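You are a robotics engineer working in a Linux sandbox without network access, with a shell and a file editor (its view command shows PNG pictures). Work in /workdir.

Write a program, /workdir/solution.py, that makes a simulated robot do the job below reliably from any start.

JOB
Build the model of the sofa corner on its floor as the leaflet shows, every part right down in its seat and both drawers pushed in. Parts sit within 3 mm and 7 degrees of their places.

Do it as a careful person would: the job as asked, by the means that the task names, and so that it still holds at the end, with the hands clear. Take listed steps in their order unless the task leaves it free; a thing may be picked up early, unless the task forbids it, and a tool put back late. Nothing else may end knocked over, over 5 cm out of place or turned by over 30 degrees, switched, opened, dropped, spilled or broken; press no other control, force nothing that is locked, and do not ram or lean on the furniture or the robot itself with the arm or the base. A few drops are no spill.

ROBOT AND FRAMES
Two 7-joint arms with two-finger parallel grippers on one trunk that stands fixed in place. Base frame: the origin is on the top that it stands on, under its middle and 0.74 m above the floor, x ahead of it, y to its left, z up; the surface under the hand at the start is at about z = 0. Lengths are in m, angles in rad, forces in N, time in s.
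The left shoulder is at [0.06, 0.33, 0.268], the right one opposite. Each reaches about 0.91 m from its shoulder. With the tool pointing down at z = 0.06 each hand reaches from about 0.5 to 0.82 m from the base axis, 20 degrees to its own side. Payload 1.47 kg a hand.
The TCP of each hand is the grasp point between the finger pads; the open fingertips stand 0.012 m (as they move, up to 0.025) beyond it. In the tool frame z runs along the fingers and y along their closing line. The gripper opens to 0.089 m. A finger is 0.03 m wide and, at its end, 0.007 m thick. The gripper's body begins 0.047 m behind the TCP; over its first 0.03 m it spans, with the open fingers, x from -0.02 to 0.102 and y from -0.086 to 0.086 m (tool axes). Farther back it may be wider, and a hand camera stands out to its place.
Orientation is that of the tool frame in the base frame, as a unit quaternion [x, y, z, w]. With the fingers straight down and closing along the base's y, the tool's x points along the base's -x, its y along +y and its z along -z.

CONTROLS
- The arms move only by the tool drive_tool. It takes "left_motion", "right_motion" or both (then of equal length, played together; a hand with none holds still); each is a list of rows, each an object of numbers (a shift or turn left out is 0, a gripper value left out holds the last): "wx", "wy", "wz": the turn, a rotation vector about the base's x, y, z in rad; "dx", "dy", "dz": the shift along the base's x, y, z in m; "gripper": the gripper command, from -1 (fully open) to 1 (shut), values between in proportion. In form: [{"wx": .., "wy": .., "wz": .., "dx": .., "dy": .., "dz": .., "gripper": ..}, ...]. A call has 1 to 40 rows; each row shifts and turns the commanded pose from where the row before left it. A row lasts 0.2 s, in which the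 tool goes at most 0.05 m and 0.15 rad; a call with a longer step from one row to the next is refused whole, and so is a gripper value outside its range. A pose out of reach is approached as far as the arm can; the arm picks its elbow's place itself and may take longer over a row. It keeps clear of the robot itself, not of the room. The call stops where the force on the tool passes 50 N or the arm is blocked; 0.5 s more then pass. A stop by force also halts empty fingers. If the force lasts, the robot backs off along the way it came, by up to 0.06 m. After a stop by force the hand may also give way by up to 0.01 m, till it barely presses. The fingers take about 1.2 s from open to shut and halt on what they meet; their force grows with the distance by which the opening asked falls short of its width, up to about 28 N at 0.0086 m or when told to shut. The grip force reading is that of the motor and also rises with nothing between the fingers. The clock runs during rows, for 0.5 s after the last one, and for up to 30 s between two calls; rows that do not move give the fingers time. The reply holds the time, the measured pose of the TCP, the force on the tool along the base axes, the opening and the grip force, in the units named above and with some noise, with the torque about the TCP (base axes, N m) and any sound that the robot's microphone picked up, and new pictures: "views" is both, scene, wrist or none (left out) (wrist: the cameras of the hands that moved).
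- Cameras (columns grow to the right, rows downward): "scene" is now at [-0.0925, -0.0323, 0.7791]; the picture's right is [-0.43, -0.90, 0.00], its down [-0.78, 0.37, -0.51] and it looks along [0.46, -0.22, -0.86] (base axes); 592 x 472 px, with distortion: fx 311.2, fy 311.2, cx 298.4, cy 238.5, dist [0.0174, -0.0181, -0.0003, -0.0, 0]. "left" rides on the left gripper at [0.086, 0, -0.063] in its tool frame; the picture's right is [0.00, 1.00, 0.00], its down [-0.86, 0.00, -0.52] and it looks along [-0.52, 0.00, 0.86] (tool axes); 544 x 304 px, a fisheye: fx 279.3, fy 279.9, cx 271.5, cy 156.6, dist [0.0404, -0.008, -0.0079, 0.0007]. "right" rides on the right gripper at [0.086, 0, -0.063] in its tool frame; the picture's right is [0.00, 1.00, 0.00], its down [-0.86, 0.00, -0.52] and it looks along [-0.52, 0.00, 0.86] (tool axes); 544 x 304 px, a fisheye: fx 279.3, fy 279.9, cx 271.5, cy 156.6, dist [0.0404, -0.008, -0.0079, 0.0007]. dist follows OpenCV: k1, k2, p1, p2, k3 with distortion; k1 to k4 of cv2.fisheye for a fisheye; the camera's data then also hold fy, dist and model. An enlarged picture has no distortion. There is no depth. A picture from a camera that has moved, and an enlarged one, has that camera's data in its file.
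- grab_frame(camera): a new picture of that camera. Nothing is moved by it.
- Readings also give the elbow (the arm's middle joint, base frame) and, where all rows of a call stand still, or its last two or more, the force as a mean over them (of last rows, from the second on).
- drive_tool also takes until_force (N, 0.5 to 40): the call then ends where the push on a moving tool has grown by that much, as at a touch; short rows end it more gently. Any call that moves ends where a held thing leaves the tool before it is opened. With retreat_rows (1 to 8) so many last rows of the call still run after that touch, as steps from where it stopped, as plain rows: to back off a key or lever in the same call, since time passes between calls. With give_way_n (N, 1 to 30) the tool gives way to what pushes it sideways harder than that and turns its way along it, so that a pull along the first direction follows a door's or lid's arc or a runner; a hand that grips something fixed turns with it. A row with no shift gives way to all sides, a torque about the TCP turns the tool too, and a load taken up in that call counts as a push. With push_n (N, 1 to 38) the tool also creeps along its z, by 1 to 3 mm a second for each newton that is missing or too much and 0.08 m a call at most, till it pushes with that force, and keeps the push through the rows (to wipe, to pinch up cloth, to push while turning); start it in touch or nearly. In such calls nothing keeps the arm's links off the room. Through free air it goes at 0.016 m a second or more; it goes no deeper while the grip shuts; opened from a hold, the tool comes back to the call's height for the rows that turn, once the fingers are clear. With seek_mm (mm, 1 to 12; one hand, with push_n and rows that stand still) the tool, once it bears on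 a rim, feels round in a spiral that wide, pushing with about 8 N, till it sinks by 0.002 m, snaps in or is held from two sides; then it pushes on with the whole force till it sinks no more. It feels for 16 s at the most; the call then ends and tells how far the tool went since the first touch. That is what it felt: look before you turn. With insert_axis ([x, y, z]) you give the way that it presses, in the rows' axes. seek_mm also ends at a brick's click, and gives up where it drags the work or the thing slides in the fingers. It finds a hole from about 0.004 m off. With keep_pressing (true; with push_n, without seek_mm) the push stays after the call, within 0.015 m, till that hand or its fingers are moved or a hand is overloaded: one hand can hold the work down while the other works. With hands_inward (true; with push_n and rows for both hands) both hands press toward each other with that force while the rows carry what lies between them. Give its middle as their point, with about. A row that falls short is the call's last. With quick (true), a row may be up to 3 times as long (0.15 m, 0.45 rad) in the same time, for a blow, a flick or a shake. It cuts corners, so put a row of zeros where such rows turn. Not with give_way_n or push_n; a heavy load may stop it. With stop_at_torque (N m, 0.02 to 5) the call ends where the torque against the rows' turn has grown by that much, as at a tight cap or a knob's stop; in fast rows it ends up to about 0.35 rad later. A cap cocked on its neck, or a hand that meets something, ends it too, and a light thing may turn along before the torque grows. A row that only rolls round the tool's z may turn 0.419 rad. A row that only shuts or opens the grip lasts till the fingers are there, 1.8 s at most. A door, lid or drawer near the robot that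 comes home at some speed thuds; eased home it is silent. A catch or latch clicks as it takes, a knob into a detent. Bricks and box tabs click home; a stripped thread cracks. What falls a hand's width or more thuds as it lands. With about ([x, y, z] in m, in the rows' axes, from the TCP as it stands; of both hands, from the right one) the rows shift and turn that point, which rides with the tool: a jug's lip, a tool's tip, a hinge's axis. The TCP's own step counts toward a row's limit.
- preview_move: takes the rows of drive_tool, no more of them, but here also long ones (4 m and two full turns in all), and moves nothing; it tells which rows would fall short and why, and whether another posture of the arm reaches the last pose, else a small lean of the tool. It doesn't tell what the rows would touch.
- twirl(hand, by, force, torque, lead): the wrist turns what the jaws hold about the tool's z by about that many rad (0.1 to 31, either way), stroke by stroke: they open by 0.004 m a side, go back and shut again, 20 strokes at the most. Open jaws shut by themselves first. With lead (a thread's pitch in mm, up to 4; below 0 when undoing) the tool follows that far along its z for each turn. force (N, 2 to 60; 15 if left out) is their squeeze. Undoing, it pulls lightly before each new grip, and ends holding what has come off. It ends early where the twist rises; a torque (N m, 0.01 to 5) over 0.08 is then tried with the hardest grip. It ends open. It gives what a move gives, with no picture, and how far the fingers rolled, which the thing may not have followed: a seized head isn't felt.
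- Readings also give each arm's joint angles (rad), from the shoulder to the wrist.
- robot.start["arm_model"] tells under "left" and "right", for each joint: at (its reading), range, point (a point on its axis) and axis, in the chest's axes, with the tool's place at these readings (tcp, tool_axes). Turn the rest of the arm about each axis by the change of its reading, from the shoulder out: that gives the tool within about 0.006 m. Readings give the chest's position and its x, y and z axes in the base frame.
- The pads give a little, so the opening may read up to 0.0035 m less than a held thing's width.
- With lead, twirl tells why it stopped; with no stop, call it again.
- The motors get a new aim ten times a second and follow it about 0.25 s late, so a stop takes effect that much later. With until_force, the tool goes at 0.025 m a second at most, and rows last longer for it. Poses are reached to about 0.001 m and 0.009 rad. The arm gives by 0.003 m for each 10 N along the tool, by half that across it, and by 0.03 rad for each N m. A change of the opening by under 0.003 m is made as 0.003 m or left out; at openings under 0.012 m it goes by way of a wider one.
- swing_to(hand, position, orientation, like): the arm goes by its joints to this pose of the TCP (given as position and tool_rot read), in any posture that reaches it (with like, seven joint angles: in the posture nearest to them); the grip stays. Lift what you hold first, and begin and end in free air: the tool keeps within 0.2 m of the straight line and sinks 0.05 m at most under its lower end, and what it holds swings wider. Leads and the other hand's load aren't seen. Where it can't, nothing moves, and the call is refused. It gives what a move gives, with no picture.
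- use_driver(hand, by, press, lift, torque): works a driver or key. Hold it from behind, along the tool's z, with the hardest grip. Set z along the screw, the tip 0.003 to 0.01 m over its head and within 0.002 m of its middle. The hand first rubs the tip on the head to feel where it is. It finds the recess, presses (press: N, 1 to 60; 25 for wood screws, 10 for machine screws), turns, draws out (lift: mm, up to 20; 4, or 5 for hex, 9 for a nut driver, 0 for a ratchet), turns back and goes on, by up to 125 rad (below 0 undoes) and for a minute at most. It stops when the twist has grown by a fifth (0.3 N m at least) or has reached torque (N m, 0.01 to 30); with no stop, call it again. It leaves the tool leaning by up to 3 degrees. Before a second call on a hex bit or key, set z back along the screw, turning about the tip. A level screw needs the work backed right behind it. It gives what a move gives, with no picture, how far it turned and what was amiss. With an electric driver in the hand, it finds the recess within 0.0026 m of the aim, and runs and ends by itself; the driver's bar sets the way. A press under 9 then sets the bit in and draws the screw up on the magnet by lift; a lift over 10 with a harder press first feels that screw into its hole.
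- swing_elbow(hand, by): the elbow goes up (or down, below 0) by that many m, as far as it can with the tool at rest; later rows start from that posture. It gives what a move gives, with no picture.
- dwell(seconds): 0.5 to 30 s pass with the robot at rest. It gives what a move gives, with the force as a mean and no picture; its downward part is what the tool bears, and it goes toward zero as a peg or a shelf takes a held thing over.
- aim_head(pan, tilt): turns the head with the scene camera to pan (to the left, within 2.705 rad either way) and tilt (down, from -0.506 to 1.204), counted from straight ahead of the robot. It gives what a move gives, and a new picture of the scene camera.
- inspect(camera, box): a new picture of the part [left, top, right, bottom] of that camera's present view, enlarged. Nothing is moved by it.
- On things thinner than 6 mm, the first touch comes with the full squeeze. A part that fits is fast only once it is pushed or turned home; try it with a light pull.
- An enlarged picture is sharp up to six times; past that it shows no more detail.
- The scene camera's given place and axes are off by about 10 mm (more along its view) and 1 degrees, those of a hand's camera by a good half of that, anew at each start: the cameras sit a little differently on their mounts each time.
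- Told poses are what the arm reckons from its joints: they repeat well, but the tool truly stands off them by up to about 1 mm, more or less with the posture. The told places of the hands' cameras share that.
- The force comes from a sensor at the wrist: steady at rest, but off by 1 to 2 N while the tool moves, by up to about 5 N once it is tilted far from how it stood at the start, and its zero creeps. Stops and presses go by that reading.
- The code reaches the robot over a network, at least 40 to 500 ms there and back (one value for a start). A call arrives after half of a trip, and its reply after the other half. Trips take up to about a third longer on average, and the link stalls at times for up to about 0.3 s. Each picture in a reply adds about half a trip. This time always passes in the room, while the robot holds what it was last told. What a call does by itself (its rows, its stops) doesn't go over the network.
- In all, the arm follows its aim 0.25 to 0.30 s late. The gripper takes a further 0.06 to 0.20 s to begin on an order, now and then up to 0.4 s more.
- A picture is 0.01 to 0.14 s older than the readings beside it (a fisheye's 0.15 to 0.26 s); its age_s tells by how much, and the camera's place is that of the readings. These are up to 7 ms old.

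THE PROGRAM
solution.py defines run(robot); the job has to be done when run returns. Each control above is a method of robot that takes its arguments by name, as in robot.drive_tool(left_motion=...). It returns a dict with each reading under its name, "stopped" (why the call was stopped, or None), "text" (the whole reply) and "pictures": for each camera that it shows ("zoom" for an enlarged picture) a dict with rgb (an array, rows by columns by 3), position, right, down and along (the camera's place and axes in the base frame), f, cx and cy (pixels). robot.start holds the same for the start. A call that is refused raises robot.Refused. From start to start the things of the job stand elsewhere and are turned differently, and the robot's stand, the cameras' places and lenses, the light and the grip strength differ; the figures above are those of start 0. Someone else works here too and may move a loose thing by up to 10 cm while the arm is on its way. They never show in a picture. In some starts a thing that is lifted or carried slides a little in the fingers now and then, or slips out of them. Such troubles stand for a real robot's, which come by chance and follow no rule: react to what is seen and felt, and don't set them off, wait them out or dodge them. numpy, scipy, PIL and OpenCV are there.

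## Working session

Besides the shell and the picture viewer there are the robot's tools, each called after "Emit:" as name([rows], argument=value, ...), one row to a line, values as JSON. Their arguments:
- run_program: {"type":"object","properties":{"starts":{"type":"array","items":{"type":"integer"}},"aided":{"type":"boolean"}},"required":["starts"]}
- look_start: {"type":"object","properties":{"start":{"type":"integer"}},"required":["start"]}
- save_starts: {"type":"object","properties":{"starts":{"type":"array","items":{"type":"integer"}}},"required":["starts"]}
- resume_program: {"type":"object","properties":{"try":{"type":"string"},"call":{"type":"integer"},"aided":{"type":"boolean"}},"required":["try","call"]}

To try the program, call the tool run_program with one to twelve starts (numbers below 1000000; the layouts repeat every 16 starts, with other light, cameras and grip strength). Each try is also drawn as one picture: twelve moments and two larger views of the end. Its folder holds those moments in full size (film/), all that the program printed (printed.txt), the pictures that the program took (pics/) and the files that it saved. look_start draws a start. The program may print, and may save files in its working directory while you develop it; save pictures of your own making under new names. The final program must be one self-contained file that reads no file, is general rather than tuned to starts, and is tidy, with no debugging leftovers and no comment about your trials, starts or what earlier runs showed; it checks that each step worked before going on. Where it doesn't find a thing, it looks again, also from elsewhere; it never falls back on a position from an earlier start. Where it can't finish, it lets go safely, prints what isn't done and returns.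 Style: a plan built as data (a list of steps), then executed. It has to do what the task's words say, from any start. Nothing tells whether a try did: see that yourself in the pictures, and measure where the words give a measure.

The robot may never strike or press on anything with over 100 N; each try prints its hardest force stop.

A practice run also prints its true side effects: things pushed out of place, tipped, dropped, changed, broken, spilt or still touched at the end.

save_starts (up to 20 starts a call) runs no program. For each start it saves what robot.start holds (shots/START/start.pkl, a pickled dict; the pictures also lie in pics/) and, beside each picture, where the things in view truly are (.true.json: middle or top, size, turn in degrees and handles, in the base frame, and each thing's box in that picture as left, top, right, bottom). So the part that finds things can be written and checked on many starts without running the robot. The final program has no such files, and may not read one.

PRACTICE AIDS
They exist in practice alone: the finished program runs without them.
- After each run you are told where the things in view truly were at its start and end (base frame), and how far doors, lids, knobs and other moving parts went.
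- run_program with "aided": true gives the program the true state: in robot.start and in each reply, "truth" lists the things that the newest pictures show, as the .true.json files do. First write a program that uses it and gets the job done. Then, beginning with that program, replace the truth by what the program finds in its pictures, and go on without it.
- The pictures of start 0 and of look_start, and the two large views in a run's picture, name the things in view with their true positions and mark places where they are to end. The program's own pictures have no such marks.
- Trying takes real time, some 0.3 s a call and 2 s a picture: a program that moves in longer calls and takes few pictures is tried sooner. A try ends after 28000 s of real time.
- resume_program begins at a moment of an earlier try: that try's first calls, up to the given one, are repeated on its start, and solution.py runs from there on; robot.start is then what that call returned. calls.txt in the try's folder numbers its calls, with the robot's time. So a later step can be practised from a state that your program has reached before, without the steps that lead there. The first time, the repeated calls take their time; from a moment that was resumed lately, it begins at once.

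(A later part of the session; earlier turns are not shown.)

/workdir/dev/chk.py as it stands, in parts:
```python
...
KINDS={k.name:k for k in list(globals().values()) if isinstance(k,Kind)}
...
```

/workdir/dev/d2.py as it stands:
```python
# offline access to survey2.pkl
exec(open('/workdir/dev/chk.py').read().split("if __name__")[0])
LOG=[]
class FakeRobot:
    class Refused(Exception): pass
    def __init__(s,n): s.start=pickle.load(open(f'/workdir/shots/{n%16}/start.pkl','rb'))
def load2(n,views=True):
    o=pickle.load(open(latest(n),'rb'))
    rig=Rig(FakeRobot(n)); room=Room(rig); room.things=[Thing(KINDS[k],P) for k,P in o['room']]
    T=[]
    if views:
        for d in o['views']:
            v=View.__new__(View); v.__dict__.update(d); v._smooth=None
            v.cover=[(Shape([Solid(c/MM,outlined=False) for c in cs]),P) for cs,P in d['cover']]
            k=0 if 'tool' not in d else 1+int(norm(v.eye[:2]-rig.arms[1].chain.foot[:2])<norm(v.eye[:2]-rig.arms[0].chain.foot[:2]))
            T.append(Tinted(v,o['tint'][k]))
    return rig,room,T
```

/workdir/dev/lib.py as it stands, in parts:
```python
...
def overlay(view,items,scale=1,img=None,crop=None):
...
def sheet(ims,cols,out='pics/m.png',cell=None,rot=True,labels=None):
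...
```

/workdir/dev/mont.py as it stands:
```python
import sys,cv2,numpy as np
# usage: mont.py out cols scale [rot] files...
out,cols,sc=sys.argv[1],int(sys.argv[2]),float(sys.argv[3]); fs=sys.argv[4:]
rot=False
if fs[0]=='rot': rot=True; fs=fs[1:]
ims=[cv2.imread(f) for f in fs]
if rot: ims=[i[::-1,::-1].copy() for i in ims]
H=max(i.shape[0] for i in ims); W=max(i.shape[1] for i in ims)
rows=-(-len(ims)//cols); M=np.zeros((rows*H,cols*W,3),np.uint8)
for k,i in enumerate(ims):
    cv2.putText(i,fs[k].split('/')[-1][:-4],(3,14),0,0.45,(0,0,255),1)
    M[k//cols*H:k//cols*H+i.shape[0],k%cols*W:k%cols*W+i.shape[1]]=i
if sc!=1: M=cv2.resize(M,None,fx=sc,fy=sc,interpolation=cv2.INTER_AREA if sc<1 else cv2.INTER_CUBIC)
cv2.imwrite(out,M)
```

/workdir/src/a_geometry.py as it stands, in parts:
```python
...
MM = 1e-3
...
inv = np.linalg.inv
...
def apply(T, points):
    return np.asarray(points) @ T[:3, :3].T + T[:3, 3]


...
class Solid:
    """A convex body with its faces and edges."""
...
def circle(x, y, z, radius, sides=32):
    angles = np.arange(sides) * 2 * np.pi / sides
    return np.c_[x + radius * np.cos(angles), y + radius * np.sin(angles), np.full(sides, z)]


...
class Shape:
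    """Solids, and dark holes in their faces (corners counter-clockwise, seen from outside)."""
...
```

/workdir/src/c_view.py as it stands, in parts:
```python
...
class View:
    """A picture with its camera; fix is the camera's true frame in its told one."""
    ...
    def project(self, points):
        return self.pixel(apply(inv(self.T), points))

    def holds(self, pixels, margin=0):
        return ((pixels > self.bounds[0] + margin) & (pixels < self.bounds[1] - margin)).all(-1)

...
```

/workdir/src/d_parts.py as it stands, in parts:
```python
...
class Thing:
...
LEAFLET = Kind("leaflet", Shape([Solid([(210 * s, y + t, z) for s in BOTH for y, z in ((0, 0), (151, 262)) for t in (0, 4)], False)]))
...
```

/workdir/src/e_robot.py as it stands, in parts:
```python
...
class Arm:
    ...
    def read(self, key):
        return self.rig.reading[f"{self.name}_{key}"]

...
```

```bash
cd /workdir && awk '/== sofa back/{p=1} p' runs/021_start0/log.txt | cut -c1-170 | head -150
```

```text
== sofa back t 416.00 324
carry R from [ 451. -231.   25.] w15 t-0/-0 m9/9 h[0, 0, 29] so20
look back [0.6  0.95 0.  ] -0.05 0.99 1.00
grip 14.80 14.70 [0.22 0.73 0.  ] -0.15 0.99 0.50
held back still [-0.04 -0.05 -0.04  0.1   0.11  0.24] 0.99 moved [ 0.1  -0.07  0.28 -0.15 27.57  4.24] 0.96
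floor [ 0.11 -0.09  0.04 -0.04  0.04  0.93] [0.26 0.14 0.38] 1.00 0.57
carrier [ 1.12  0.8  -0.04  0.01 -0.09 -3.25] [0.15 0.53 0.39] 1.00 0.20
insert False short -0.52 off [ 0.23 -0.11 -0.52 -0.96 -0.03 -2.74] [-0.4 -0.9  3.8]
floor [ 0.14 -0.42  0.03 -0.08  0.1   0.13] [0.27 0.15 0.41] 1.00 0.66
after [-0.19  0.59  0.48 -2.09  7.79 -3.32] 0.98 1.00
== left armrest t 445.70 336
carry R from [160. 175.  16.] w17 t-0/-0 m9/9 h[0, 0, 19] so56
look armrest [0.93 0.91 0.  ] 0.72 0.99 1.00
grip 17.20 16.90 [-0.16 -0.17 -0.  ] -0.23 0.99 0.49
held armrest still [-0.06 -0.06  0.12  0.2   0.44 -0.69] 1.00 moved [ -0.17  -0.09   0.8    0.83 -26.68  -1.14] 1.00
floor [ 0.25 -0.56  0.2  -0.07  0.01  0.45] [0.22 0.15 0.41] 1.00 0.56
carrier [ 0.91  0.75 -0.05  0.01 -0.09 -2.84] [0.4  0.22 0.39] 0.98 0.26
held armrest still [ 0.07 -0.    0.11  0.01  0.76  0.04] 1.00 moved [ 0.   -0.01  0.33  0.02 -6.12  0.1 ] 1.00
floor [ 0.23 -0.28  0.22 -0.07 -0.02  0.2 ] [0.25 0.17 0.43] 1.00 0.45
carrier [ 0.79  0.92 -0.03 -0.02 -0.03 -2.83] [0.49 0.27 0.4 ] 0.99 0.17
insert True short -0.68 off [ 0.67  0.03 -0.68 -1.03  2.27  1.54] [-0.1 -0.6  0.4]
floor [ 0.52 -0.51  0.64 -0.24  0.07  0.52] [0.23 0.16 0.43] 1.00 0.46
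after [-0.42 -1.14 -1.2   1.06 -1.15 -1.22] 0.98 0.51
== right armrest t 480.50 353
carry R from [264. 179.  16.] w17 t-0/-0 m9/9 h[0, 0, 19] so56
look armrest [0.7  0.96 0.  ] -0.51 0.99 1.00
grip 17.20 16.90 [ 0.13 -0.31  0.  ] 0.04 0.99 0.58
held armrest still [-0.04 -0.02  0.14  0.41  0.68 -0.16] 0.99 moved [ -0.22  -0.08   0.79   1.18 -25.34  -0.53] 0.99
floor [-0.03 -0.13  0.12 -0.01 -0.09  0.81] [0.2  0.14 0.38] 1.00 0.64
carrier [ 0.89  0.86 -0.05  0.01  0.04 -3.02] [0.36 0.2  0.39] 0.97 0.35
held armrest still [0.09 0.02 0.12 0.03 0.79 0.71] 0.95 moved [ 0.01  0.02  0.39  0.06 -8.3   1.09] 1.00
floor [-0.14 -0.02  0.3  -0.09 -0.16  0.48] [0.25 0.15 0.44] 1.00 0.53
carrier [ 0.9   0.94 -0.03 -0.02 -0.02 -3.2 ] [0.5  0.23 0.4 ] 0.94 0.27
insert True short 12.45 off [ 0.26 -0.12 12.45  3.32 -2.31 -1.96] [ 0.1 -0.5 -0.6]
held armrest still [0.01 0.02 0.01 0.01 0.03 0.86] 1.00 moved [ 0.01  0.02  0.01  0.01 -0.48  1.2 ] 1.00
floor [ 0.01 -0.07  0.12  0.01 -0.1   0.91] [0.24 0.15 0.41] 1.00 0.55
carrier [ 0.71  1.28 -0.04 -0.03  0.01 -0.81] [0.49 0.23 0.4 ] 0.99 0.25
insert True short -0.66 off [ 0.16  0.34 -0.66  1.24 -0.25  2.37] [ 0.1 -0.6  0.4]
floor [ 0.26 -0.01  0.05  0.06 -0.2   0.94] [0.2  0.14 0.38] 1.00 0.58
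after [ 0.21 -1.14 -1.12  0.43  0.67 -0.55] 1.00 0.52
== left trestle t 518.40 369
carry R from [ 209. -495.   25.] w48 t-15/-15 m9/5 h[8, 0, 20] so18
look trestle [-0.48 -1.15  0.  ] 0.09 0.92 1.00
grip 48.00 48.00 [-0.35  0.09  0.1 ] 0.09 0.89 0.86
held trestle still [ 0.11 -0.04 -0.11  0.1  -1.55  0.76] 0.80 moved [ 0.32 -0.02 -0.22  0.68 -8.17  0.53] 0.84
floor [ 0.12 -0.16  0.18 -0.18 -0.23  0.28] [0.7  0.41 0.43] 0.97 0.20
insert True short -0.13 off [ 0.32 -0.44 -0.13  1.63 -1.15 -2.65] [ 0.4 -0.9  0.2]
floor [ 0.47 -0.23  0.14 -0.11 -0.05  0.47] [0.87 0.5  0.56] 0.70 0.18
after [ 0.04 -0.16 -0.48  0.53  3.83  3.75] 0.86 0.85
== right trestle t 551.80 385
carry R from [ 134. -468.   25.] w48 t-30/-30 m9/9 h[7, 0, 24] so18
look trestle [-0.44 -1.55  0.  ] -1.12 0.87 1.00
grip 48.00 48.00 [-1.19  0.75  0.69] 0.19 0.94 0.81
held trestle still [ 0.13 -0.05 -0.01  0.56 -0.11 -0.04] 0.71 moved [ 0.34 -0.03  0.03  1.55 -5.6  -0.56] 0.79
floor [-0.13 -0.01  0.02  0.05 -0.11 -0.22] [0.59 1.   0.55] 0.57 0.11
insert True short 8.65 off [ 0.19 -0.95  8.65 -2.74 -2.03 -0.29] [ 0.6 -1.  -0.2]
held trestle still [ 0.1   0.02 -0.08  0.07 -0.96  0.32] 0.70 moved [  0.23   0.02   0.26   1.01 -24.18   0.19] 0.80
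floor [-0.16 -0.32 -0.13  0.04  0.07 -0.43] [0.6  0.97 0.49] 0.62 0.12
insert True short 10.16 off [ 0.04  1.   10.16 -0.69 -4.04 -0.93] [ 0.2 -0.2  0.5]
held trestle still [ 0.09 -0.01 -0.17 -0.04 -0.53  0.51] 0.79 moved [  0.26   0.01  -0.07  -1.26 -13.54   1.51] 0.82
floor [-0.38 -0.28 -0.1   0.09 -0.02 -0.65] [0.59 0.96 0.51] 0.60 0.11
insert True short 9.10 off [ 0.01 -1.15  9.1  -4.19  6.6  -5.4 ] [ 0.4 -0.9 -0.1]
seek [  0.21  -1.75   0.2   -4.18   3.09 -19.11] time_s: 596.4
left_position: [0.1364, 0.7731, 0.333]
left_tool_rot: [0.765, 0.644, -0.002, -0.001]
left_ft_force: [0.4, 0.4, -0.4]
left_mean force: [0.48, 0.37, -0.39]
left_ft_torque: [-0.06, 0.07, -0.01]
left_finger_gap: 0.0588
left_grip_force: 0.1
left_joint angles: [-1.314, -0.099, -0.079, 1.848,
floor [-0.31 -0.04 -0.06  0.12 -0.07 -0.53] [0.51 0.98 0.59] 0.40 0.13
after [ 0.96 -0.12  0.08  5.91 -2.27 -8.37] 0.82 0.85
== table top t 599.90 406
carry R from [ 130. -715.    4.] w54 t-0/-0 m9/9 h[0, 0, 3] so17
look table top [-5.68  2.67  0.  ] -5.07 0.18 1.00
TROUBLE the table top is not where it was seen
found table top [ 191.84 -744.25    3.99] [ 0.   -0.01  1.  ] 103.62 ([0.9, 0.88, 0.89], 0.95)
== table top t 643.40 424
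carry R from [ 192. -744.    4.] w54 t-0/-0 m9/9 h[0, 0, 5] so17
look table top [0.12 0.07 0.  ] -0.09 0.97 1.00
grip 54.00 53.60 [-0.23  0.43 -0.  ] -0.13 0.88 0.86
held table top still [-0.01 -0.01 -0.07 -0.42 -1.33 -0.37] 0.96 moved [ 0.01 -0.02 -0.11 -0.87 -1.2  -0.49] 0.96
floor [-0.55  0.1  -0.04  0.04 -0.04 -0.48] [0.57 1.31 0.68] 0.60 0.06
insert True short 0.49 off [-0.4   0.1   0.49 -5.09  1.92  2.76] [ 0.2 -0.5  0.2]
floor [0. 0. 0. 0. 0. 0.] [1.5 1.5 0.7] 0.00 0.00
after [-0.59 -0.31  0.75 -0.98 -1.45  1.06] 0.98 1.00
== lamp stand t 676.30 436
carry R from [ 374. -649.   56.] w12 t-0/-0 m9/9 h[0, 0, 82] so18
look lamp stand [-0.03 -1.02  0.  ] 0.00 0.83 1.00
grip 12.00 11.80 [-0.23 -0.46 -0.  ] 0.00 0.62 0.88
held lamp stand still [ 0.04 -0.09  0.03 -1.34  0.03 -0.07] 0.76 moved [-0.01 -0.1   0.08 -1.79 -9.28 -0.04] 0.71
floor [-0.42 -0.7  -0.01  0.04 -0.1  -0.29] [0.44 0.24 0.65] 0.98 0.28
insert True short -0.17 off [ 0.85  0.06 -0.17  0.09  1.77  1.66] [ 0.2 -0.5  0.7]
floor [-0.54 -0.62  0.    0.12 -0.04 -0.34] [0.44 0.22 0.65] 0.91 0.31
after [ 0.33  0.88  0.39  0.66 -2.56 -0.  ] 0.93 0.75
== lampshade t 710.00 450
carry R from [ 143. -549.   14.] w36 t-15/-15 m9/9 h[0, -6, 8] so20
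look lampshade [-0.52 -1.02  0.  ] 0.00 0.96 1.00
grip 34.80 35.50 [ 0.18 -1.   -0.05] 0.00 0.96 0.75
held lampshade still [-0.09 -0.11  0.16 -0.69  2.58  0.02] 0.94 moved [-0.24 -0.14  0.25 -1.14  4.38  0.05] 0.93
floor [-0.1  -0.53  0.04  0.08  0.   -0.23] [0.7  0.3  0.63] 0.96 0.33
carrier [-0.07  0.72  0.01  0.07 -0.11  0.  ] [0.27 0.48 0.37] 0.84 0.63
insert True short 0.10 off [ 1.07  0.39  0.1   1.29 -2.59 -4.4 ] [ 0.3 -0.2  0.3]
floor [-0.15 -0.26  0.01  0.04  0.01  0.  ] [0.64 0.28 0.64] 0.97 0.33
after [-0.3   1.09  0.11  2.05 -0.41 -0.  ] 0.87 1.00
== sideboard t 741.50 465
carry R from [ 328. -549.   39.] w40 t-0/-0 m9/9 h[0, 0, 59] so18
look sideboard [-0.13 -1.04  0.  ] -0.19 0.86 1.00
grip 40.00 40.00 [-0.27  1.28 -0.  ] -0.36 0.78 0.86
held sideboard still [-0.01  0.03  0.1   0.02  0.24 -0.6 ] 0.95 moved [-0.07  0.02  0.21 -0.67  0.36 -1.52] 0.96
floor [-0.18  0.2   0.06  0.05 -0.05  0.13] [0.37 0.35 0.68] 0.93 0.12
insert True short 0.30 off [-0.38 -0.81  0.3  -2.17 -3.48 -2.74] [ 1.1 -0.4 -1.8]
floor [ 0.21  0.31  0.06  0.03 -0.03  0.09] [0.47 0.38 0.69] 1.00 0.07
after [ 0.77 -0.2  -0.74 -0.37 -2.72 -1.44] 0.99 0.87
== vase t 772.20 478
carry R from [ 511. -500.   18.] w19 t-0/-0 m9/9 h[0, 4, 14] so16
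look vase [4.58 7.74 0.  ] -0.00 0.28 1.00
TROUBLE the vase is not where it was seen
neighbour window 0.68
neighbour drawer 0.27
found vase [ 516.   -514.87   18.79] [-0.06  0.16  0.98] 2.95 ([0.34, 0.72, 0.65], 0.87)
== vase t 804.60 496
carry R from [ 516. -515.   19.] w19 t-10/-0 m9/9 h[0, 0, 14] so16
look vase [ 0.63 -2.09  0.  ] -0.00 0.68 1.00
TROUBLE the vase is not where it was seen
neighbour window 0.69
neighbour drawer 0.20
found vase [ 516.74 -516.02   19.14] [-0.09  0.2   0.98] -1.15 ([0.38, 0.63, 0.68], 0.87)
== vase t 840.50 516
carry R from [ 517. -516.   19.] w19 t-13/-0 m9/9 h[0, 0, 14] so16
look vase [-0.27 -0.19  0.  ] 0.00 0.92 1.00
TROUBLE the vase was in the way of the fingers
neighbour window 0.64
neighbour drawer 0.25
found vase [ 515.08 -516.08   18.4 ] [0. 0. 1.] 0.00 ([0.67, 0.61, 0.64], 0.84)
== vase t 880.50 535
carry R from [ 515. -516.   18.] w19 t-0/-0 m9/9 h[0, 0, 14] so16
look vase [0.21 0.5  0.  ] -0.00 0.56 1.00
TROUBLE the vase is not where it was seen
neighbour window 0.42
neighbour drawer 0.21
found vase [ 515.05 -516.1    18.4 ] [0. 0. 1.] -0.00 ([0.62, 0.66, 0.67], 0.82)
== vase t 916.00 554
carry R from [ 515. -516.   18.] w19 t-0/-0 m9/9 h[0, 0, 14] so16
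look vase [0.3  0.61 0.  ] -0.00 0.54 1.00
TROUBLE the vase is not where it was seen
neighbour window 0.56
neighbour drawer 0.26
found vase [ 515.29 -515.93   18.4 ] [0. 0. 1.] -0.00 ([0.64, 0.61, 0.65], 0.82)
```

```bash
cd /workdir && ls runs/021_start0/*vase*.jpg | head -8; ls runs/021_start0/s0[4-6]*.jpg | tr '\n' ' '; rm -f pics/m.png; python dev/mont.py pics/m.png 3 0.85 $(ls runs/021_start0/*look_vase.jpg | head -4) $(ls runs/021_start0/*seat_trestle.jpg | sed -n '2p') $(ls runs/021_start0/*seat_tabletop.jpg)
```

```text
runs/021_start0/s076_look_vase.jpg
runs/021_start0/s077_again_vase.jpg
runs/021_start0/s078_again_vase.jpg
runs/021_start0/s079_again_vase.jpg
runs/021_start0/s080_look_vase.jpg
runs/021_start0/s081_again_vase.jpg
runs/021_start0/s082_again_vase.jpg
runs/021_start0/s083_again_vase.jpg
runs/021_start0/s040_look_armrest.jpg runs/021_start0/s041_grip_armrest.jpg runs/021_start0/s042_seat_armrest.jpg runs/021_start0/s043_seat_armrest.jpg runs/021_start0/s044_seat_armrest.jpg runs/021_start0/s045_after_armrest.jpg runs/021_start0/s046_look_trestle.jpg runs/021_start0/s047_grip_trestle.jpg runs/021_start0/s048_seat_trestle.jpg runs/021_start0/s049_after_trestle.jpg runs/021_start0/s050_look_trestle.jpg runs/021_start0/s051_grip_trestle.jpg runs/021_start0/s052_seat_trestle.jpg runs/021_start0/s053_seat_trestle.jpg runs/021_start0/s054_seat_trestle.jpg runs/021_start0/s055_after_trestle.jpg runs/021_start0/s056_look_tabletop.jpg runs/021_start0/s057_again_tabletop.jpg runs/021_start0/s058_again_tabletop.jpg runs/021_start0/s059_again_tabletop.jpg runs/021_start0/s060_look_tabletop.jpg runs/021_start0/s061_grip_tabletop.jpg runs/021_start0/s062_seat_tabletop.jpg runs/021_start0/s063_after_tabletop.jpg runs/021_start0/s064_look_lampstand.jpg runs/021_start0/s065_grip_lampstand.jpg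 runs/021_start0/s066_seat_lampstand.jpg runs/021_start0/s067_after_lampstand.jpg runs/021_start0/s068_look_lampshade.jpg runs/021_start0/s069_grip_lampshade.jpg 
```

View /workdir/pics/m.png

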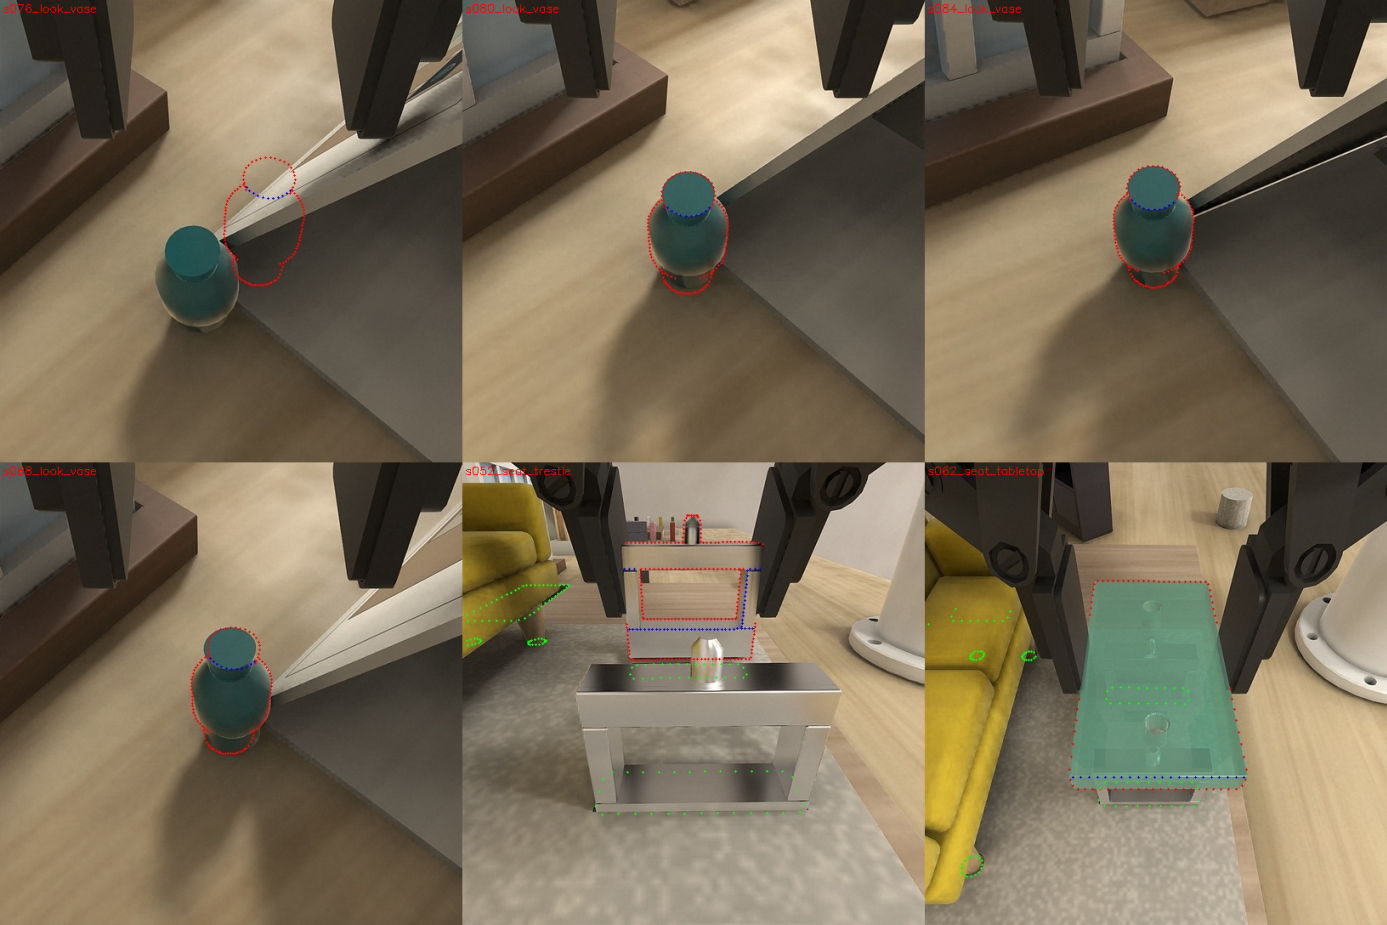

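```bash
cd /workdir && awk '/== vase/{p=1} p' runs/021_start9/log.txt | cut -c1-150 | grep -v "^floor\|neighbour" | head -70; python - <<'EOF'
import json,glob
for f in glob.glob('/workdir/shots/0/pics/*.true.json'):
    for t in json.load(open(f))['things']:
        if 'vase' in t['name'] or 'leaf' in t['name'] or 'drawer' in t['name']: print(t)
import pickle
for k,P in pickle.load(open('/workdir/dev/set/room0.pkl','rb')):
    if k in('vase','leaflet'): print(k,P[:3,3])
for k,P,s in pickle.load(open('/workdir/runs/021_start0/room.pkl','rb')):
    if k in('vase','leaflet'): print(k,P[:3,3])
EOF
grep "found vase" runs/021_start0/log.txt | head -1
```

```text
== vase t 801.50 484
carry R from [ 316. -520.   18.] w19 t-0/-0 m9/9 h[0, 0, 14] so16
look vase [-0.31 -1.04  0.  ] -0.00 0.83 1.00
grip 18.80 19.00 [0.08 1.06 0.  ] -0.00 0.96 0.76
held vase still [ 0.02 -0.12  0.08  0.81 -0.67 -0.  ] 0.96 moved [-0.08 -0.11  0.18  1.59 -1.81  0.05] 0.97
carrier [-0.29 -0.24  0.14  0.3   0.08 -2.73] [0.21 0.27 0.26] 0.92 0.61
insert True short 1.26 off [ 0.25 -0.38  1.26  3.64 -3.37  2.34] [0.  0.3 0.8]
after [-0.27 -0.56  0.68 -0.45  1.2   0.  ] 0.98 0.79
== left drawer t 828.80 494
carry R from [ 571. -601.   10.] w12 t-0/-0 m9/9 h[0, -30, 3] so43
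look drawer [ 0.3  -0.93  0.  ] -0.02 0.75 1.00
grip 12.00 12.00 [-0.09  0.45 -0.  ] 0.50 0.68 0.93
TROUBLE the drawer slipped out of the fingers
found drawer [ 409.86 -462.29   21.4 ] [1. 0. 0.] 79.27 ([0.45, 0.55, 0.57], 0.88)
== left drawer t 887.20 529
detour R from [ 389. -677.   10.] w43 t-0/-0 m9/9 h[0, 3, 6] so10
look drawer [-0.28 -0.09  0.  ] 0.09 0.79 1.00
look window [ 0.1   0.03 -0.  ] -0.19 0.95 0.19
grip 42.80 42.80 [-0.36  0.39  0.  ] -0.07 0.82 0.73
held drawer still [ 0.11  0.02 -0.01  0.07  5.61 -0.77] 0.75 moved [-0.18  0.01  0.83  0.49 36.76 -0.28] 0.98
set down [ 0.71  0.21 -0.64  1.82 -0.39 -1.47]
== left drawer t 934.20 547
carry R from [430.  30.  10.] w12 t-0/-0 m9/9 h[0, -30, 3] so43
look drawer [1.16 0.01 0.  ] -0.13 0.73 1.00
grip 12.00 12.00 [-0.17  0.78 -0.  ] 0.48 0.71 0.93
held drawer still [ 0.1  -0.02  0.02  0.19  0.72  0.01] 0.74 moved [-0.16 -0.    2.47  0.18 84.72 -1.63] 0.81
carrier [ 0.49  0.94 -0.05 -0.14  0.15  4.67] [0.22 0.24 0.39] 0.97 0.34
insert True short -1.83 off [ 1.83  0.21  0.18 -0.31  3.31  1.29] [-1.5  0.2  0.1]
after [-0.16  0.59 -0.46  0.18 -0.2  -0.23] 0.97 0.07
== right drawer t 970.50 561
detour R from [ 410. -462.   21.] w20 t-15/-15 m9/9 h[18, -9, 10] so10
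look drawer [-0.24 -0.28  0.  ] -0.24 0.77 1.00
look window [ 0.35 -0.94  0.  ] -0.02 0.97 0.36
grip 20.00 19.70 [-0.37  0.76  0.1 ] 0.35 0.68 0.84
held drawer still [-0.5   0.07 -0.18  0.1  -6.84  0.11] 0.73 moved [ -0.01  -0.02   0.71  -3.16 -50.03   1.82] 0.88
set down [ 0.24 -0.1   0.89 -0.94  3.9  -2.19]
== right drawer t 1011.00 586
detour R from [430.  30.  21.] w20 t60/-30 m9/9 h[-2, 1, 10] so10
look drawer [ 2.46 -0.66  0.  ] -0.20 0.72 1.00
grip 20.00 19.70 [-0.17 -0.07 -0.3 ] -0.45 0.68 0.82
held drawer still [ 0.02 -0.08 -0.    0.39  1.98  0.05] 0.72 moved [  0.01  -0.15  -1.53   2.09 109.48  -3.24] 0.88
set down [0.33 0.44 1.98 2.44 0.53 1.19]
== right drawer t 1049.70 612
detour R from [430.  30.  24.] w43 t-30/60 m9/9 h[0, 10, 17] so10
look drawer [0.58 2.79 0.  ] 0.06 0.81 1.00
grip 42.80 42.80 [-0.38  0.33  0.22] -0.88 0.86 0.70
held drawer still [ 0.05 -0.02 -0.02 -0.09  0.78 -1.22] 0.61 moved [-0.05 -0.03  1.64 -0.83 21.44 -3.12] 0.91
set down [ 0.32  0.69 -0.3   1.35 -4.8   1.8 ]
== right drawer t 1078.60 624
carry R from [430.  30.  10.] w12 t-0/-0 m9/9 h[0, -30, 3] so43
look drawer [-0.82  0.81  0.  ] -0.09 0.70 1.00
TROUBLE the drawer is not where it was seen
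found drawer [428.72  31.11   9.85] [0. 0. 1.] -90.04 ([0.55, 0.58, 0.61], 0.9)
== right drawer t 1109.60 646
carry R from [429.  31.  10.] w12 t-0/-0 m9/9 h[0, -30, 3] so43
look drawer [ 0.31 -0.28  0.  ] 0.02 0.71 1.00
TROUBLE the drawer is not where it was seen
found drawer [428.64  31.06   9.85] [0. 0. 1.] -90.13 ([0.56, 0.6, 0.57], 0.86)
== right drawer t 1151.30 673
carry R from [429.  31.  10.] w12 t-0/-0 m9/9 h[0, -30, 3] so43
look drawer [ 0.35 -0.4   0.  ] 0.01 0.72 1.00
TROUBLE the drawer is not where it was seen
found drawer [428.62  31.15   9.85] [0. 0. 1.] -90.21 ([0.6, 0.56, 0.57], 0.86)
== right drawer t 1192.70 700
carry R from [429.  31.  10.] w12 t-0/-0 m9/9 h[0, -30, 3] so43
look drawer [ 0.43 -0.43 -0.  ] 0.10 0.70 1.00
TROUBLE the drawer is not where it was seen
found drawer [428.7   31.02   9.85] [0. 0. 1.] -90.05 ([0.58, 0.57, 0.57], 0.9)
== right drawer t 1234.00 725
carry R from [429.  31.  10.] w12 t-0/-0 m9/9 h[0, -30, 3] so43
leaflet [ 0.53537292 -0.22735116  0.        ]
vase [ 5.11873632e-01 -4.99192232e-01 -2.77555756e-17]
leaflet [ 0.53535065 -0.22726299  0.        ]
vase [ 0.51530572 -0.51611015  0.        ]
found vase [ 510.65 -499.86   18.4 ] [0. 0. 1.] 0.00 ([0.7, 0.65, 0.7, 0.66, 0.69], 0.73)
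```

View /workdir/runs/021_start9/film.png

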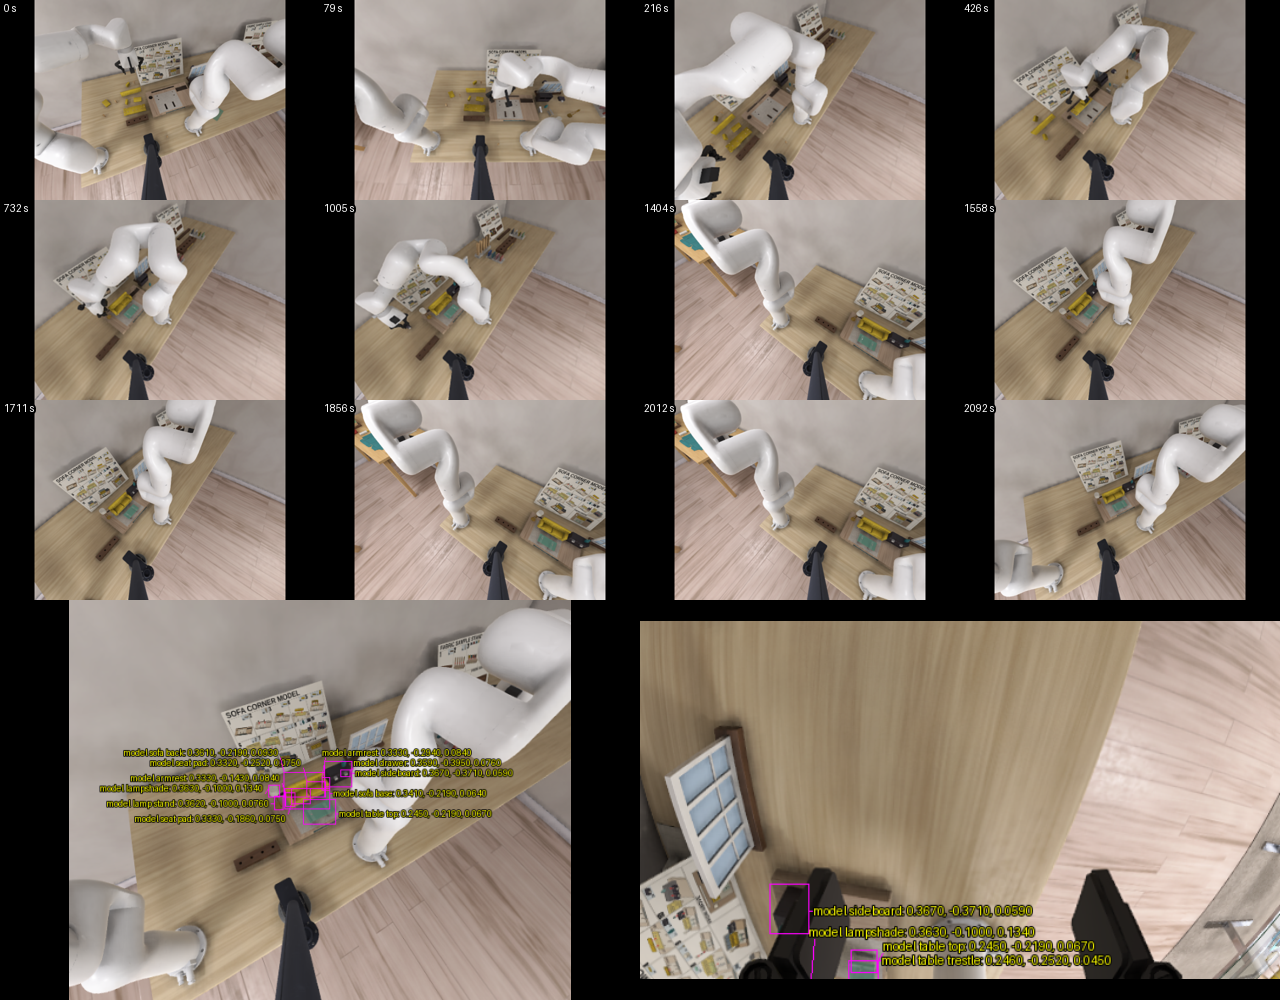

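```bash
cd /workdir && cat > dev/sh.py <<'EOF'
# load debug shots
exec(open('/workdir/dev/d2.py').read())
def shot(f):
    o=pickle.load(open(f,'rb')); d=o['view']
    v=View.__new__(View); v.__dict__.update(d); v._smooth=None
    v.cover=[(Shape([Solid(c/MM,outlined=False) for c in cs]),P) for cs,P in d['cover']]
    return v,[Thing(KINDS[k],P) for k,P in o['things']],[Thing(KINDS[k],P) for k,P in o['room']]
def shots(run,pat): return sorted(glob.glob(f'/workdir/runs/{run}/s*{pat}*.pkl'))
EOF
cat > dev/q2.py <<'EOF'
exec(open('/workdir/dev/sh.py').read())
ims=[]
for f in shots('021_start0','again_vase')[:3]:
    v,th,room=shot(f); ims.append(overlay(v,[(t.kind.shape,t.pose) for t in room]))
for f in shots('021_start9','look_drawer')[6:7]+shots('021_start9','seat_drawer')[-1:]+shots('021_start9','after_drawer')[-1:]:
    v,th,room=shot(f); ims.append(overlay(v,[(t.kind.shape,t.pose) for t in th]))
sheet(ims,3)
EOF
rm -f pics/m.png; python dev/q2.py; tail -22 runs/021_start9/log.txt | cut -c1-150;  grep -n "after\|TROUBLE" runs/021_start9/log.txt | tail -4
```

```text
grip 12.00 12.00 [0.22 0.62 0.  ] 0.19 0.70 0.93
held drawer still [ 0.11 -0.02 -0.02  0.15  1.51 -0.86] 0.74 moved [-0.14 -0.01  2.23  0.35 79.21 -0.59] 0.83
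floor [ 0.23  0.   -0.05  0.05  0.03  0.19] [1.17 1.5  0.67] 0.15 0.03
carrier [-0.04  0.62 -0.02 -0.07  0.01  0.08] [0.22 0.23 0.4 ] 0.97 0.39
insert True short 33.61 off [-33.61   0.01  -0.3    3.52  -7.51  -0.05] [ 0.4 -0.4  0.6]
held drawer still [-0.   -0.01  0.01 -0.03 -0.67 -0.15] 0.89 moved [  0.29  -0.01  -1.42  -0.05 -55.75   0.13] 0.99
floor [0. 0. 0. 0. 0. 0.] [1.5 1.5 0.7] 0.00 0.00
carrier [ 0.1   0.54 -0.3   0.07 -0.09 -0.44] [0.17 0.17 0.24] 0.92 0.49
insert True short 32.33 off [-32.33  -0.32   0.19  -2.06   4.31   0.75] [ 0.6 -0.6 -0.9]
held drawer still [-0.07  0.04 -0.25  0.24  3.41  0.  ] 0.99 moved [ 0.06  0.03 -0.33  0.59  6.93  0.1 ] 0.99
floor [0. 0. 0. 0. 0. 0.] [1.5 1.5 0.7] 0.00 0.00
carrier [ 0.86 -0.53 -0.2   0.16  0.05 -0.35] [0.17 0.16 0.21] 0.95 0.54
insert False short -2.53 off [ 2.53  0.32 -0.45 -3.99  3.    0.68] [-1.6 -0.8  0.5]
floor [ 0.29  0.38 -0.04 -0.07  0.06  0.05] [0.62 0.38 0.68] 0.43 0.20
after [0. 0. 0. 0. 0. 0.] 0.00 0.00
TROUBLE the drawer is not to be seen in its seat
in seat 0.00 [ 0.  0.  0.  0.  0. -0.]
== right drawer t 1469.20 832
== right drawer t 1619.70 904
== right drawer t 1769.80 984
== right drawer t 1919.40 1057
floor pose [ 339.38 -220.27    0.  ] -90.07
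260:TROUBLE the drawer is not where it was seen
265:TROUBLE the drawer is not where it was seen
284:after [0. 0. 0. 0. 0. 0.] 0.00 0.00
285:TROUBLE the drawer is not to be seen in its seat
```

View /workdir/pics/m.png

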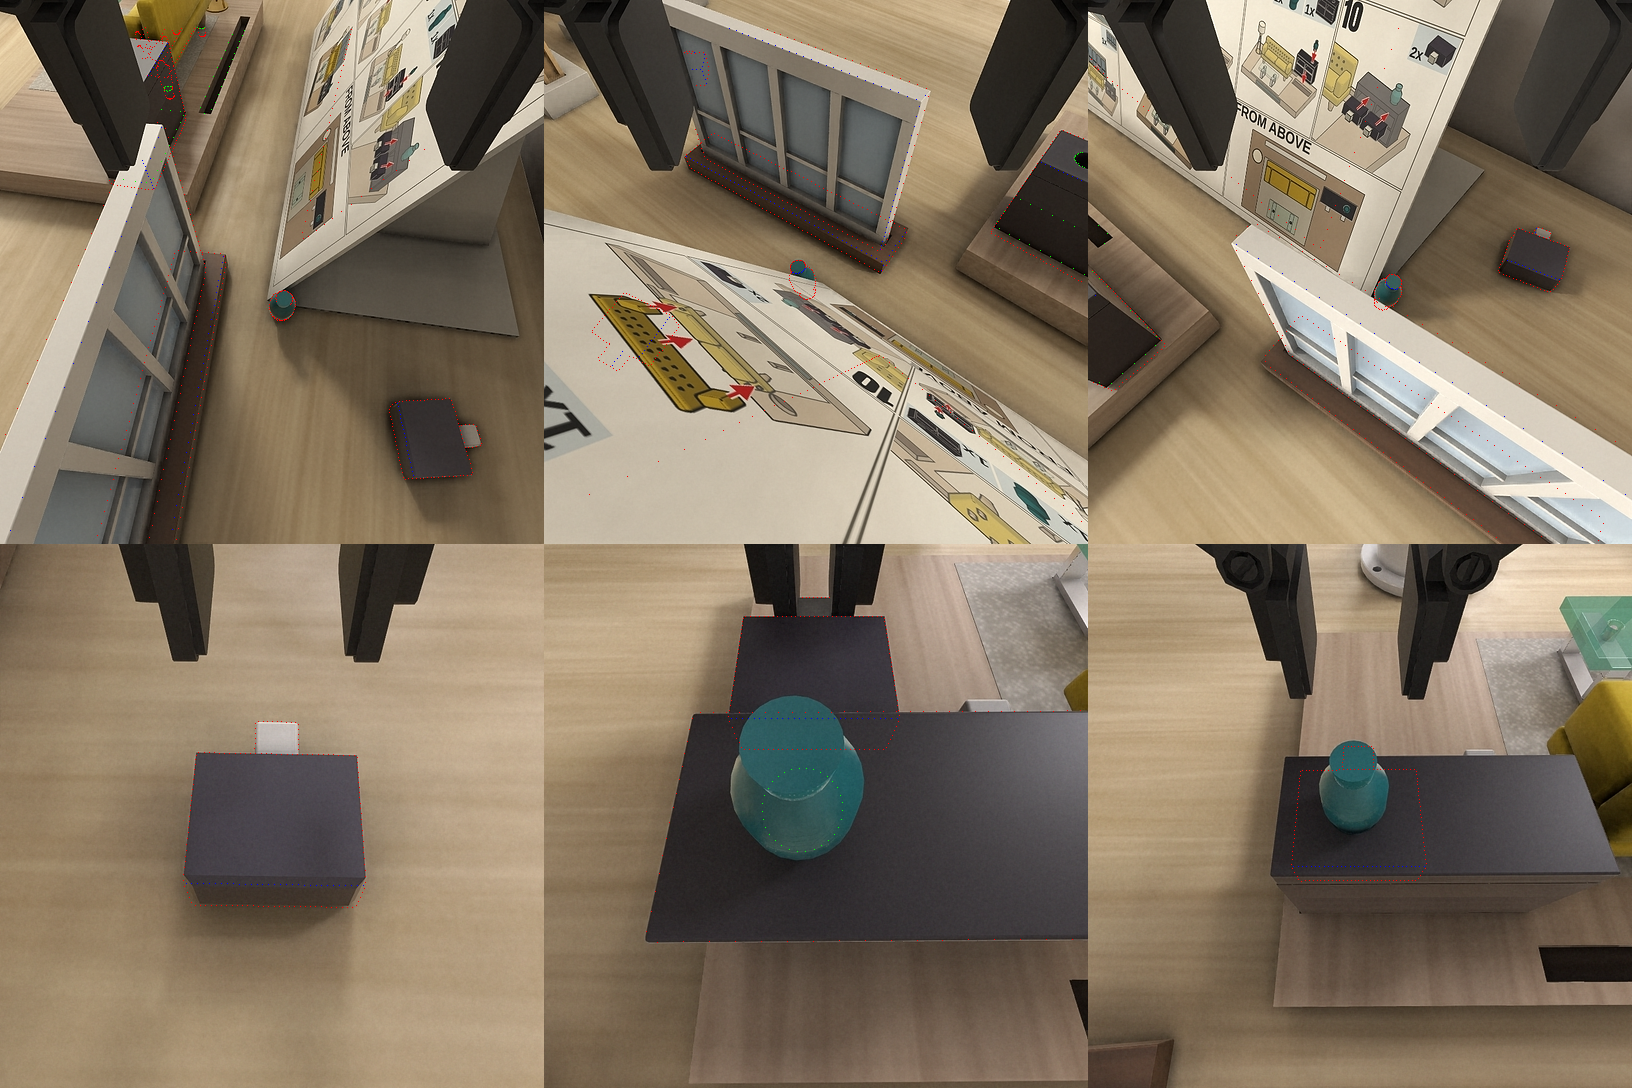

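```bash
cd /workdir && ls runs/021_start0/film runs/021_start0/pics | head -40 | tr '\n' ' '; cat > dev/q3.py <<'EOF'
exec(open('/workdir/dev/sh.py').read())
room=[Thing(KINDS[k],P) for k,P,s in pickle.load(open('/workdir/runs/021_start0/room.pkl','rb'))]
fs=sorted(glob.glob('/workdir/runs/021_start0/pics/*scene.png'))
print(len(fs),[f[-14:] for f in fs])
ims=[]
for f in [fs[1],fs[3],fs[-1]]:
    d=json.load(open(f[:-4]+'.json')); d=d.get('camera',d); 
    ims.append(cv2.imread(f))
sheet(ims,3,rot=False)
EOF
rm -f pics/m.png; python dev/q3.py
```

```text
runs/021_start0/film: 00_0s.png 01_40s.png 02_95s.png 03_120s.png 04_209s.png 05_290s.png 06_453s.png 07_629s.png 08_786s.png 09_923s.png 10_1143s.png 11_1215s.png  runs/021_start0/pics: 000_left.json 000_left.png 000_right.json 000_right.png 000_scene.json 000_scene.png 008_scene.json 008_scene.png 009_zoom.json 009_zoom.png 014_zoom.json 014_zoom.png 021_zoom.json 021_zoom.png 028_zoom.json 028_zoom.png 037_zoom.json 037_zoom.png 045_zoom.json 045_zoom.png 054_zoom.json 054_zoom.png 062_zoom.json 062_zoom.png 069_zoom.json 8 ['/000_scene.png', '/008_scene.png', '/089_scene.png', '/091_scene.png', '/093_scene.png', '/095_scene.png', '/100_scene.png', '/865_scene.png']
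```

View /workdir/runs/021_start0/film.png

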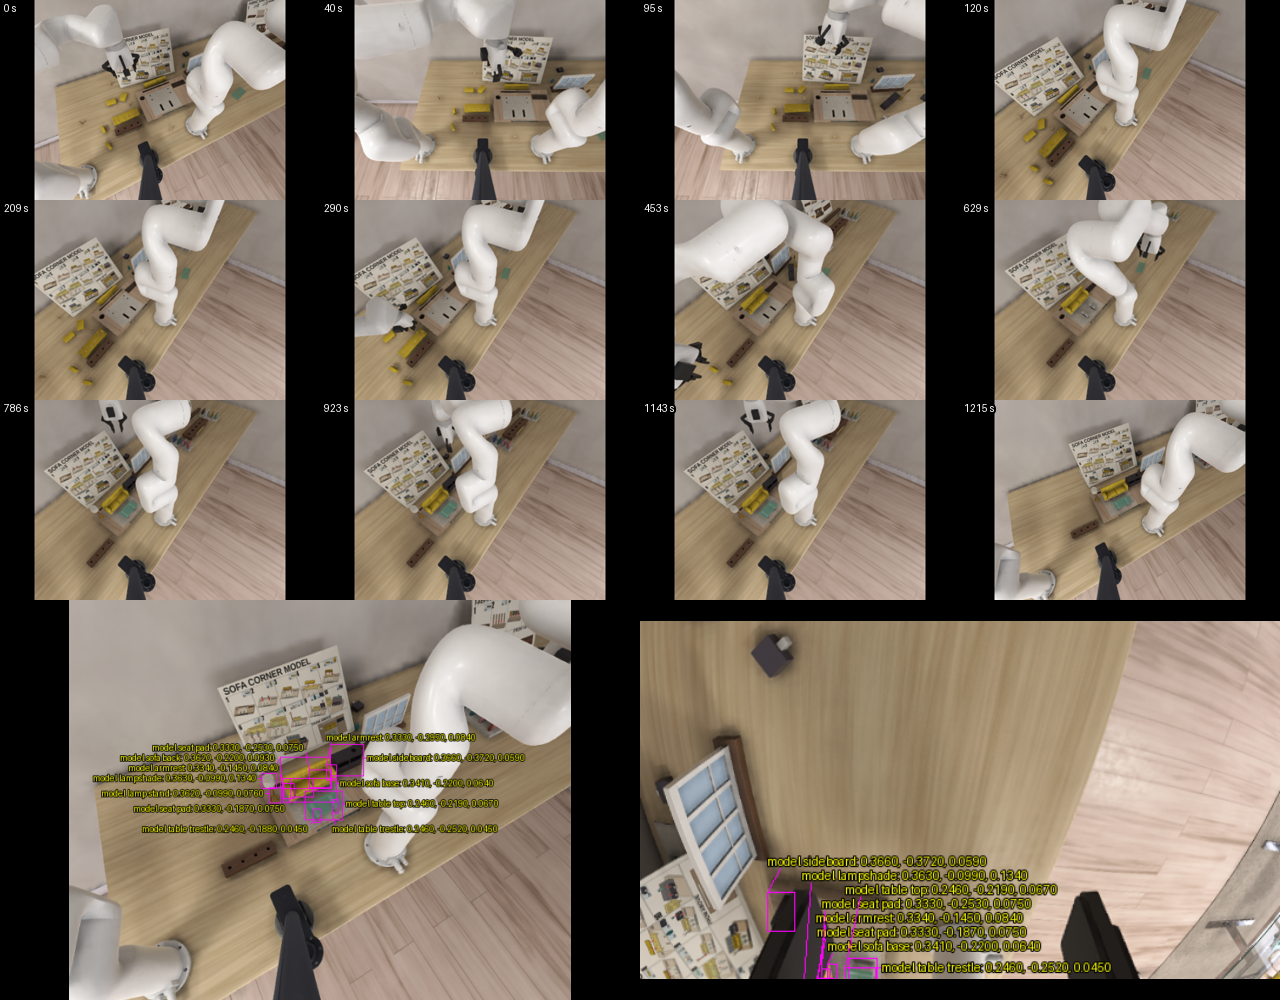

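```bash
cd /workdir && cat > dev/q3.py <<'EOF'
exec(open('/workdir/dev/sh.py').read())
ims=[];L=[]
for f in shots('021_start0','')[59:76]:
    v,th,room=shot(f); lf=[t for t in room if t.kind is LEAFLET][0]
    px=v.project(np.array([apply(lf.pose,(x,y*0.151,y*.262)) for x in np.linspace(-.21,.21,9) for y in (0,0.2,0.5)]))
    loc=apply(inv(v.T),lf.middle)
    if v.holds(px).any():
        im=v.rgb[...,::-1].copy()
        for x in np.linspace(-.21,.21,85):
            p=v.project(apply(lf.pose,(x,0,0))); cv2.circle(im,tuple(map(int,np.clip(p,-999,999))),2,(0,0,255),-1)
        for y in np.linspace(0,1,60):
            for x in (-.21,.21):
                p=v.project(apply(lf.pose,(x,y*.151,y*.262))); cv2.circle(im,tuple(map(int,np.clip(p,-999,999))),2,(0,0,255),-1)
        ims.append(im); L.append(f.split('/')[-1])
print(L)
sheet(ims,3,labels=L,cell=450)
EOF
rm -f pics/m.png; python dev/q3.py; awk '$2>640 && $2<790' runs/021_start0/calls.txt | awk '{printf "%s:%s:%s ",$1,$2,substr($4,1,5)}'
```

```text
['s076_look_vase.pkl']
432:641.0:swing 433:641.4:previ 434:643.4:drive 435:643.5:inspe 436:647.6:previ 437:649.0:drive 438:651.2:swing 439:651.4:previ 440:654.2:drive 441:654.3:inspe 442:654.5:previ 443:655.4:drive 444:657.3:drive 445:659.3:drive 446:659.4:inspe 447:659.8:previ 448:668.0:drive 449:668.1:inspe 450:669.8:drive 451:672.7:drive 452:674.0:drive 453:675.0:drive 454:676.3:drive 455:676.4:inspe 456:679.1:previ 457:682.6:drive 458:684.9:swing 459:685.1:previ 460:687.4:drive 461:687.5:inspe 462:687.7:previ 463:688.6:drive 464:691.6:drive 465:693.1:drive 466:693.2:inspe 467:693.5:previ 468:701.4:drive 469:701.5:inspe 470:703.1:drive 471:706.4:drive 472:707.7:drive 473:708.7:drive 474:710.0:drive 475:710.1:inspe 476:712.4:previ 477:714.0:drive 478:716.1:swing 479:716.4:previ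 480:719.9:drive 481:720.0:inspe 482:720.2:previ 483:721.1:drive 484:723.5:drive 485:725.0:drive 486:725.1:inspe 487:725.4:previ 488:732.2:drive 489:732.3:inspe 490:734.1:drive 491:737.7:drive 492:739.2:drive 493:740.2:drive 494:741.5:drive 495:741.6:inspe 496:743.5:previ 497:744.8:drive 498:747.5:swing 499:747.7:previ 500:751.4:drive 501:751.5:inspe 502:751.7:previ 503:752.6:drive 504:755.0:drive 505:757.1:drive 506:757.2:inspe 507:757.5:previ 508:763.8:drive 509:763.9:inspe 510:765.5:drive 511:768.6:drive 512:769.9:drive 513:770.9:drive 514:772.2:drive 515:772.3:inspe 516:775.6:previ 517:777.1:drive 518:780.3:swing 519:780.5:previ 520:783.2:drive 521:783.3:inspe 522:783.6:previ 523:785.5:drive 524:787.0:swing 525:787.2:previ 526:789.4:drive 527:789.5:inspe 528:789.8:previ 
```

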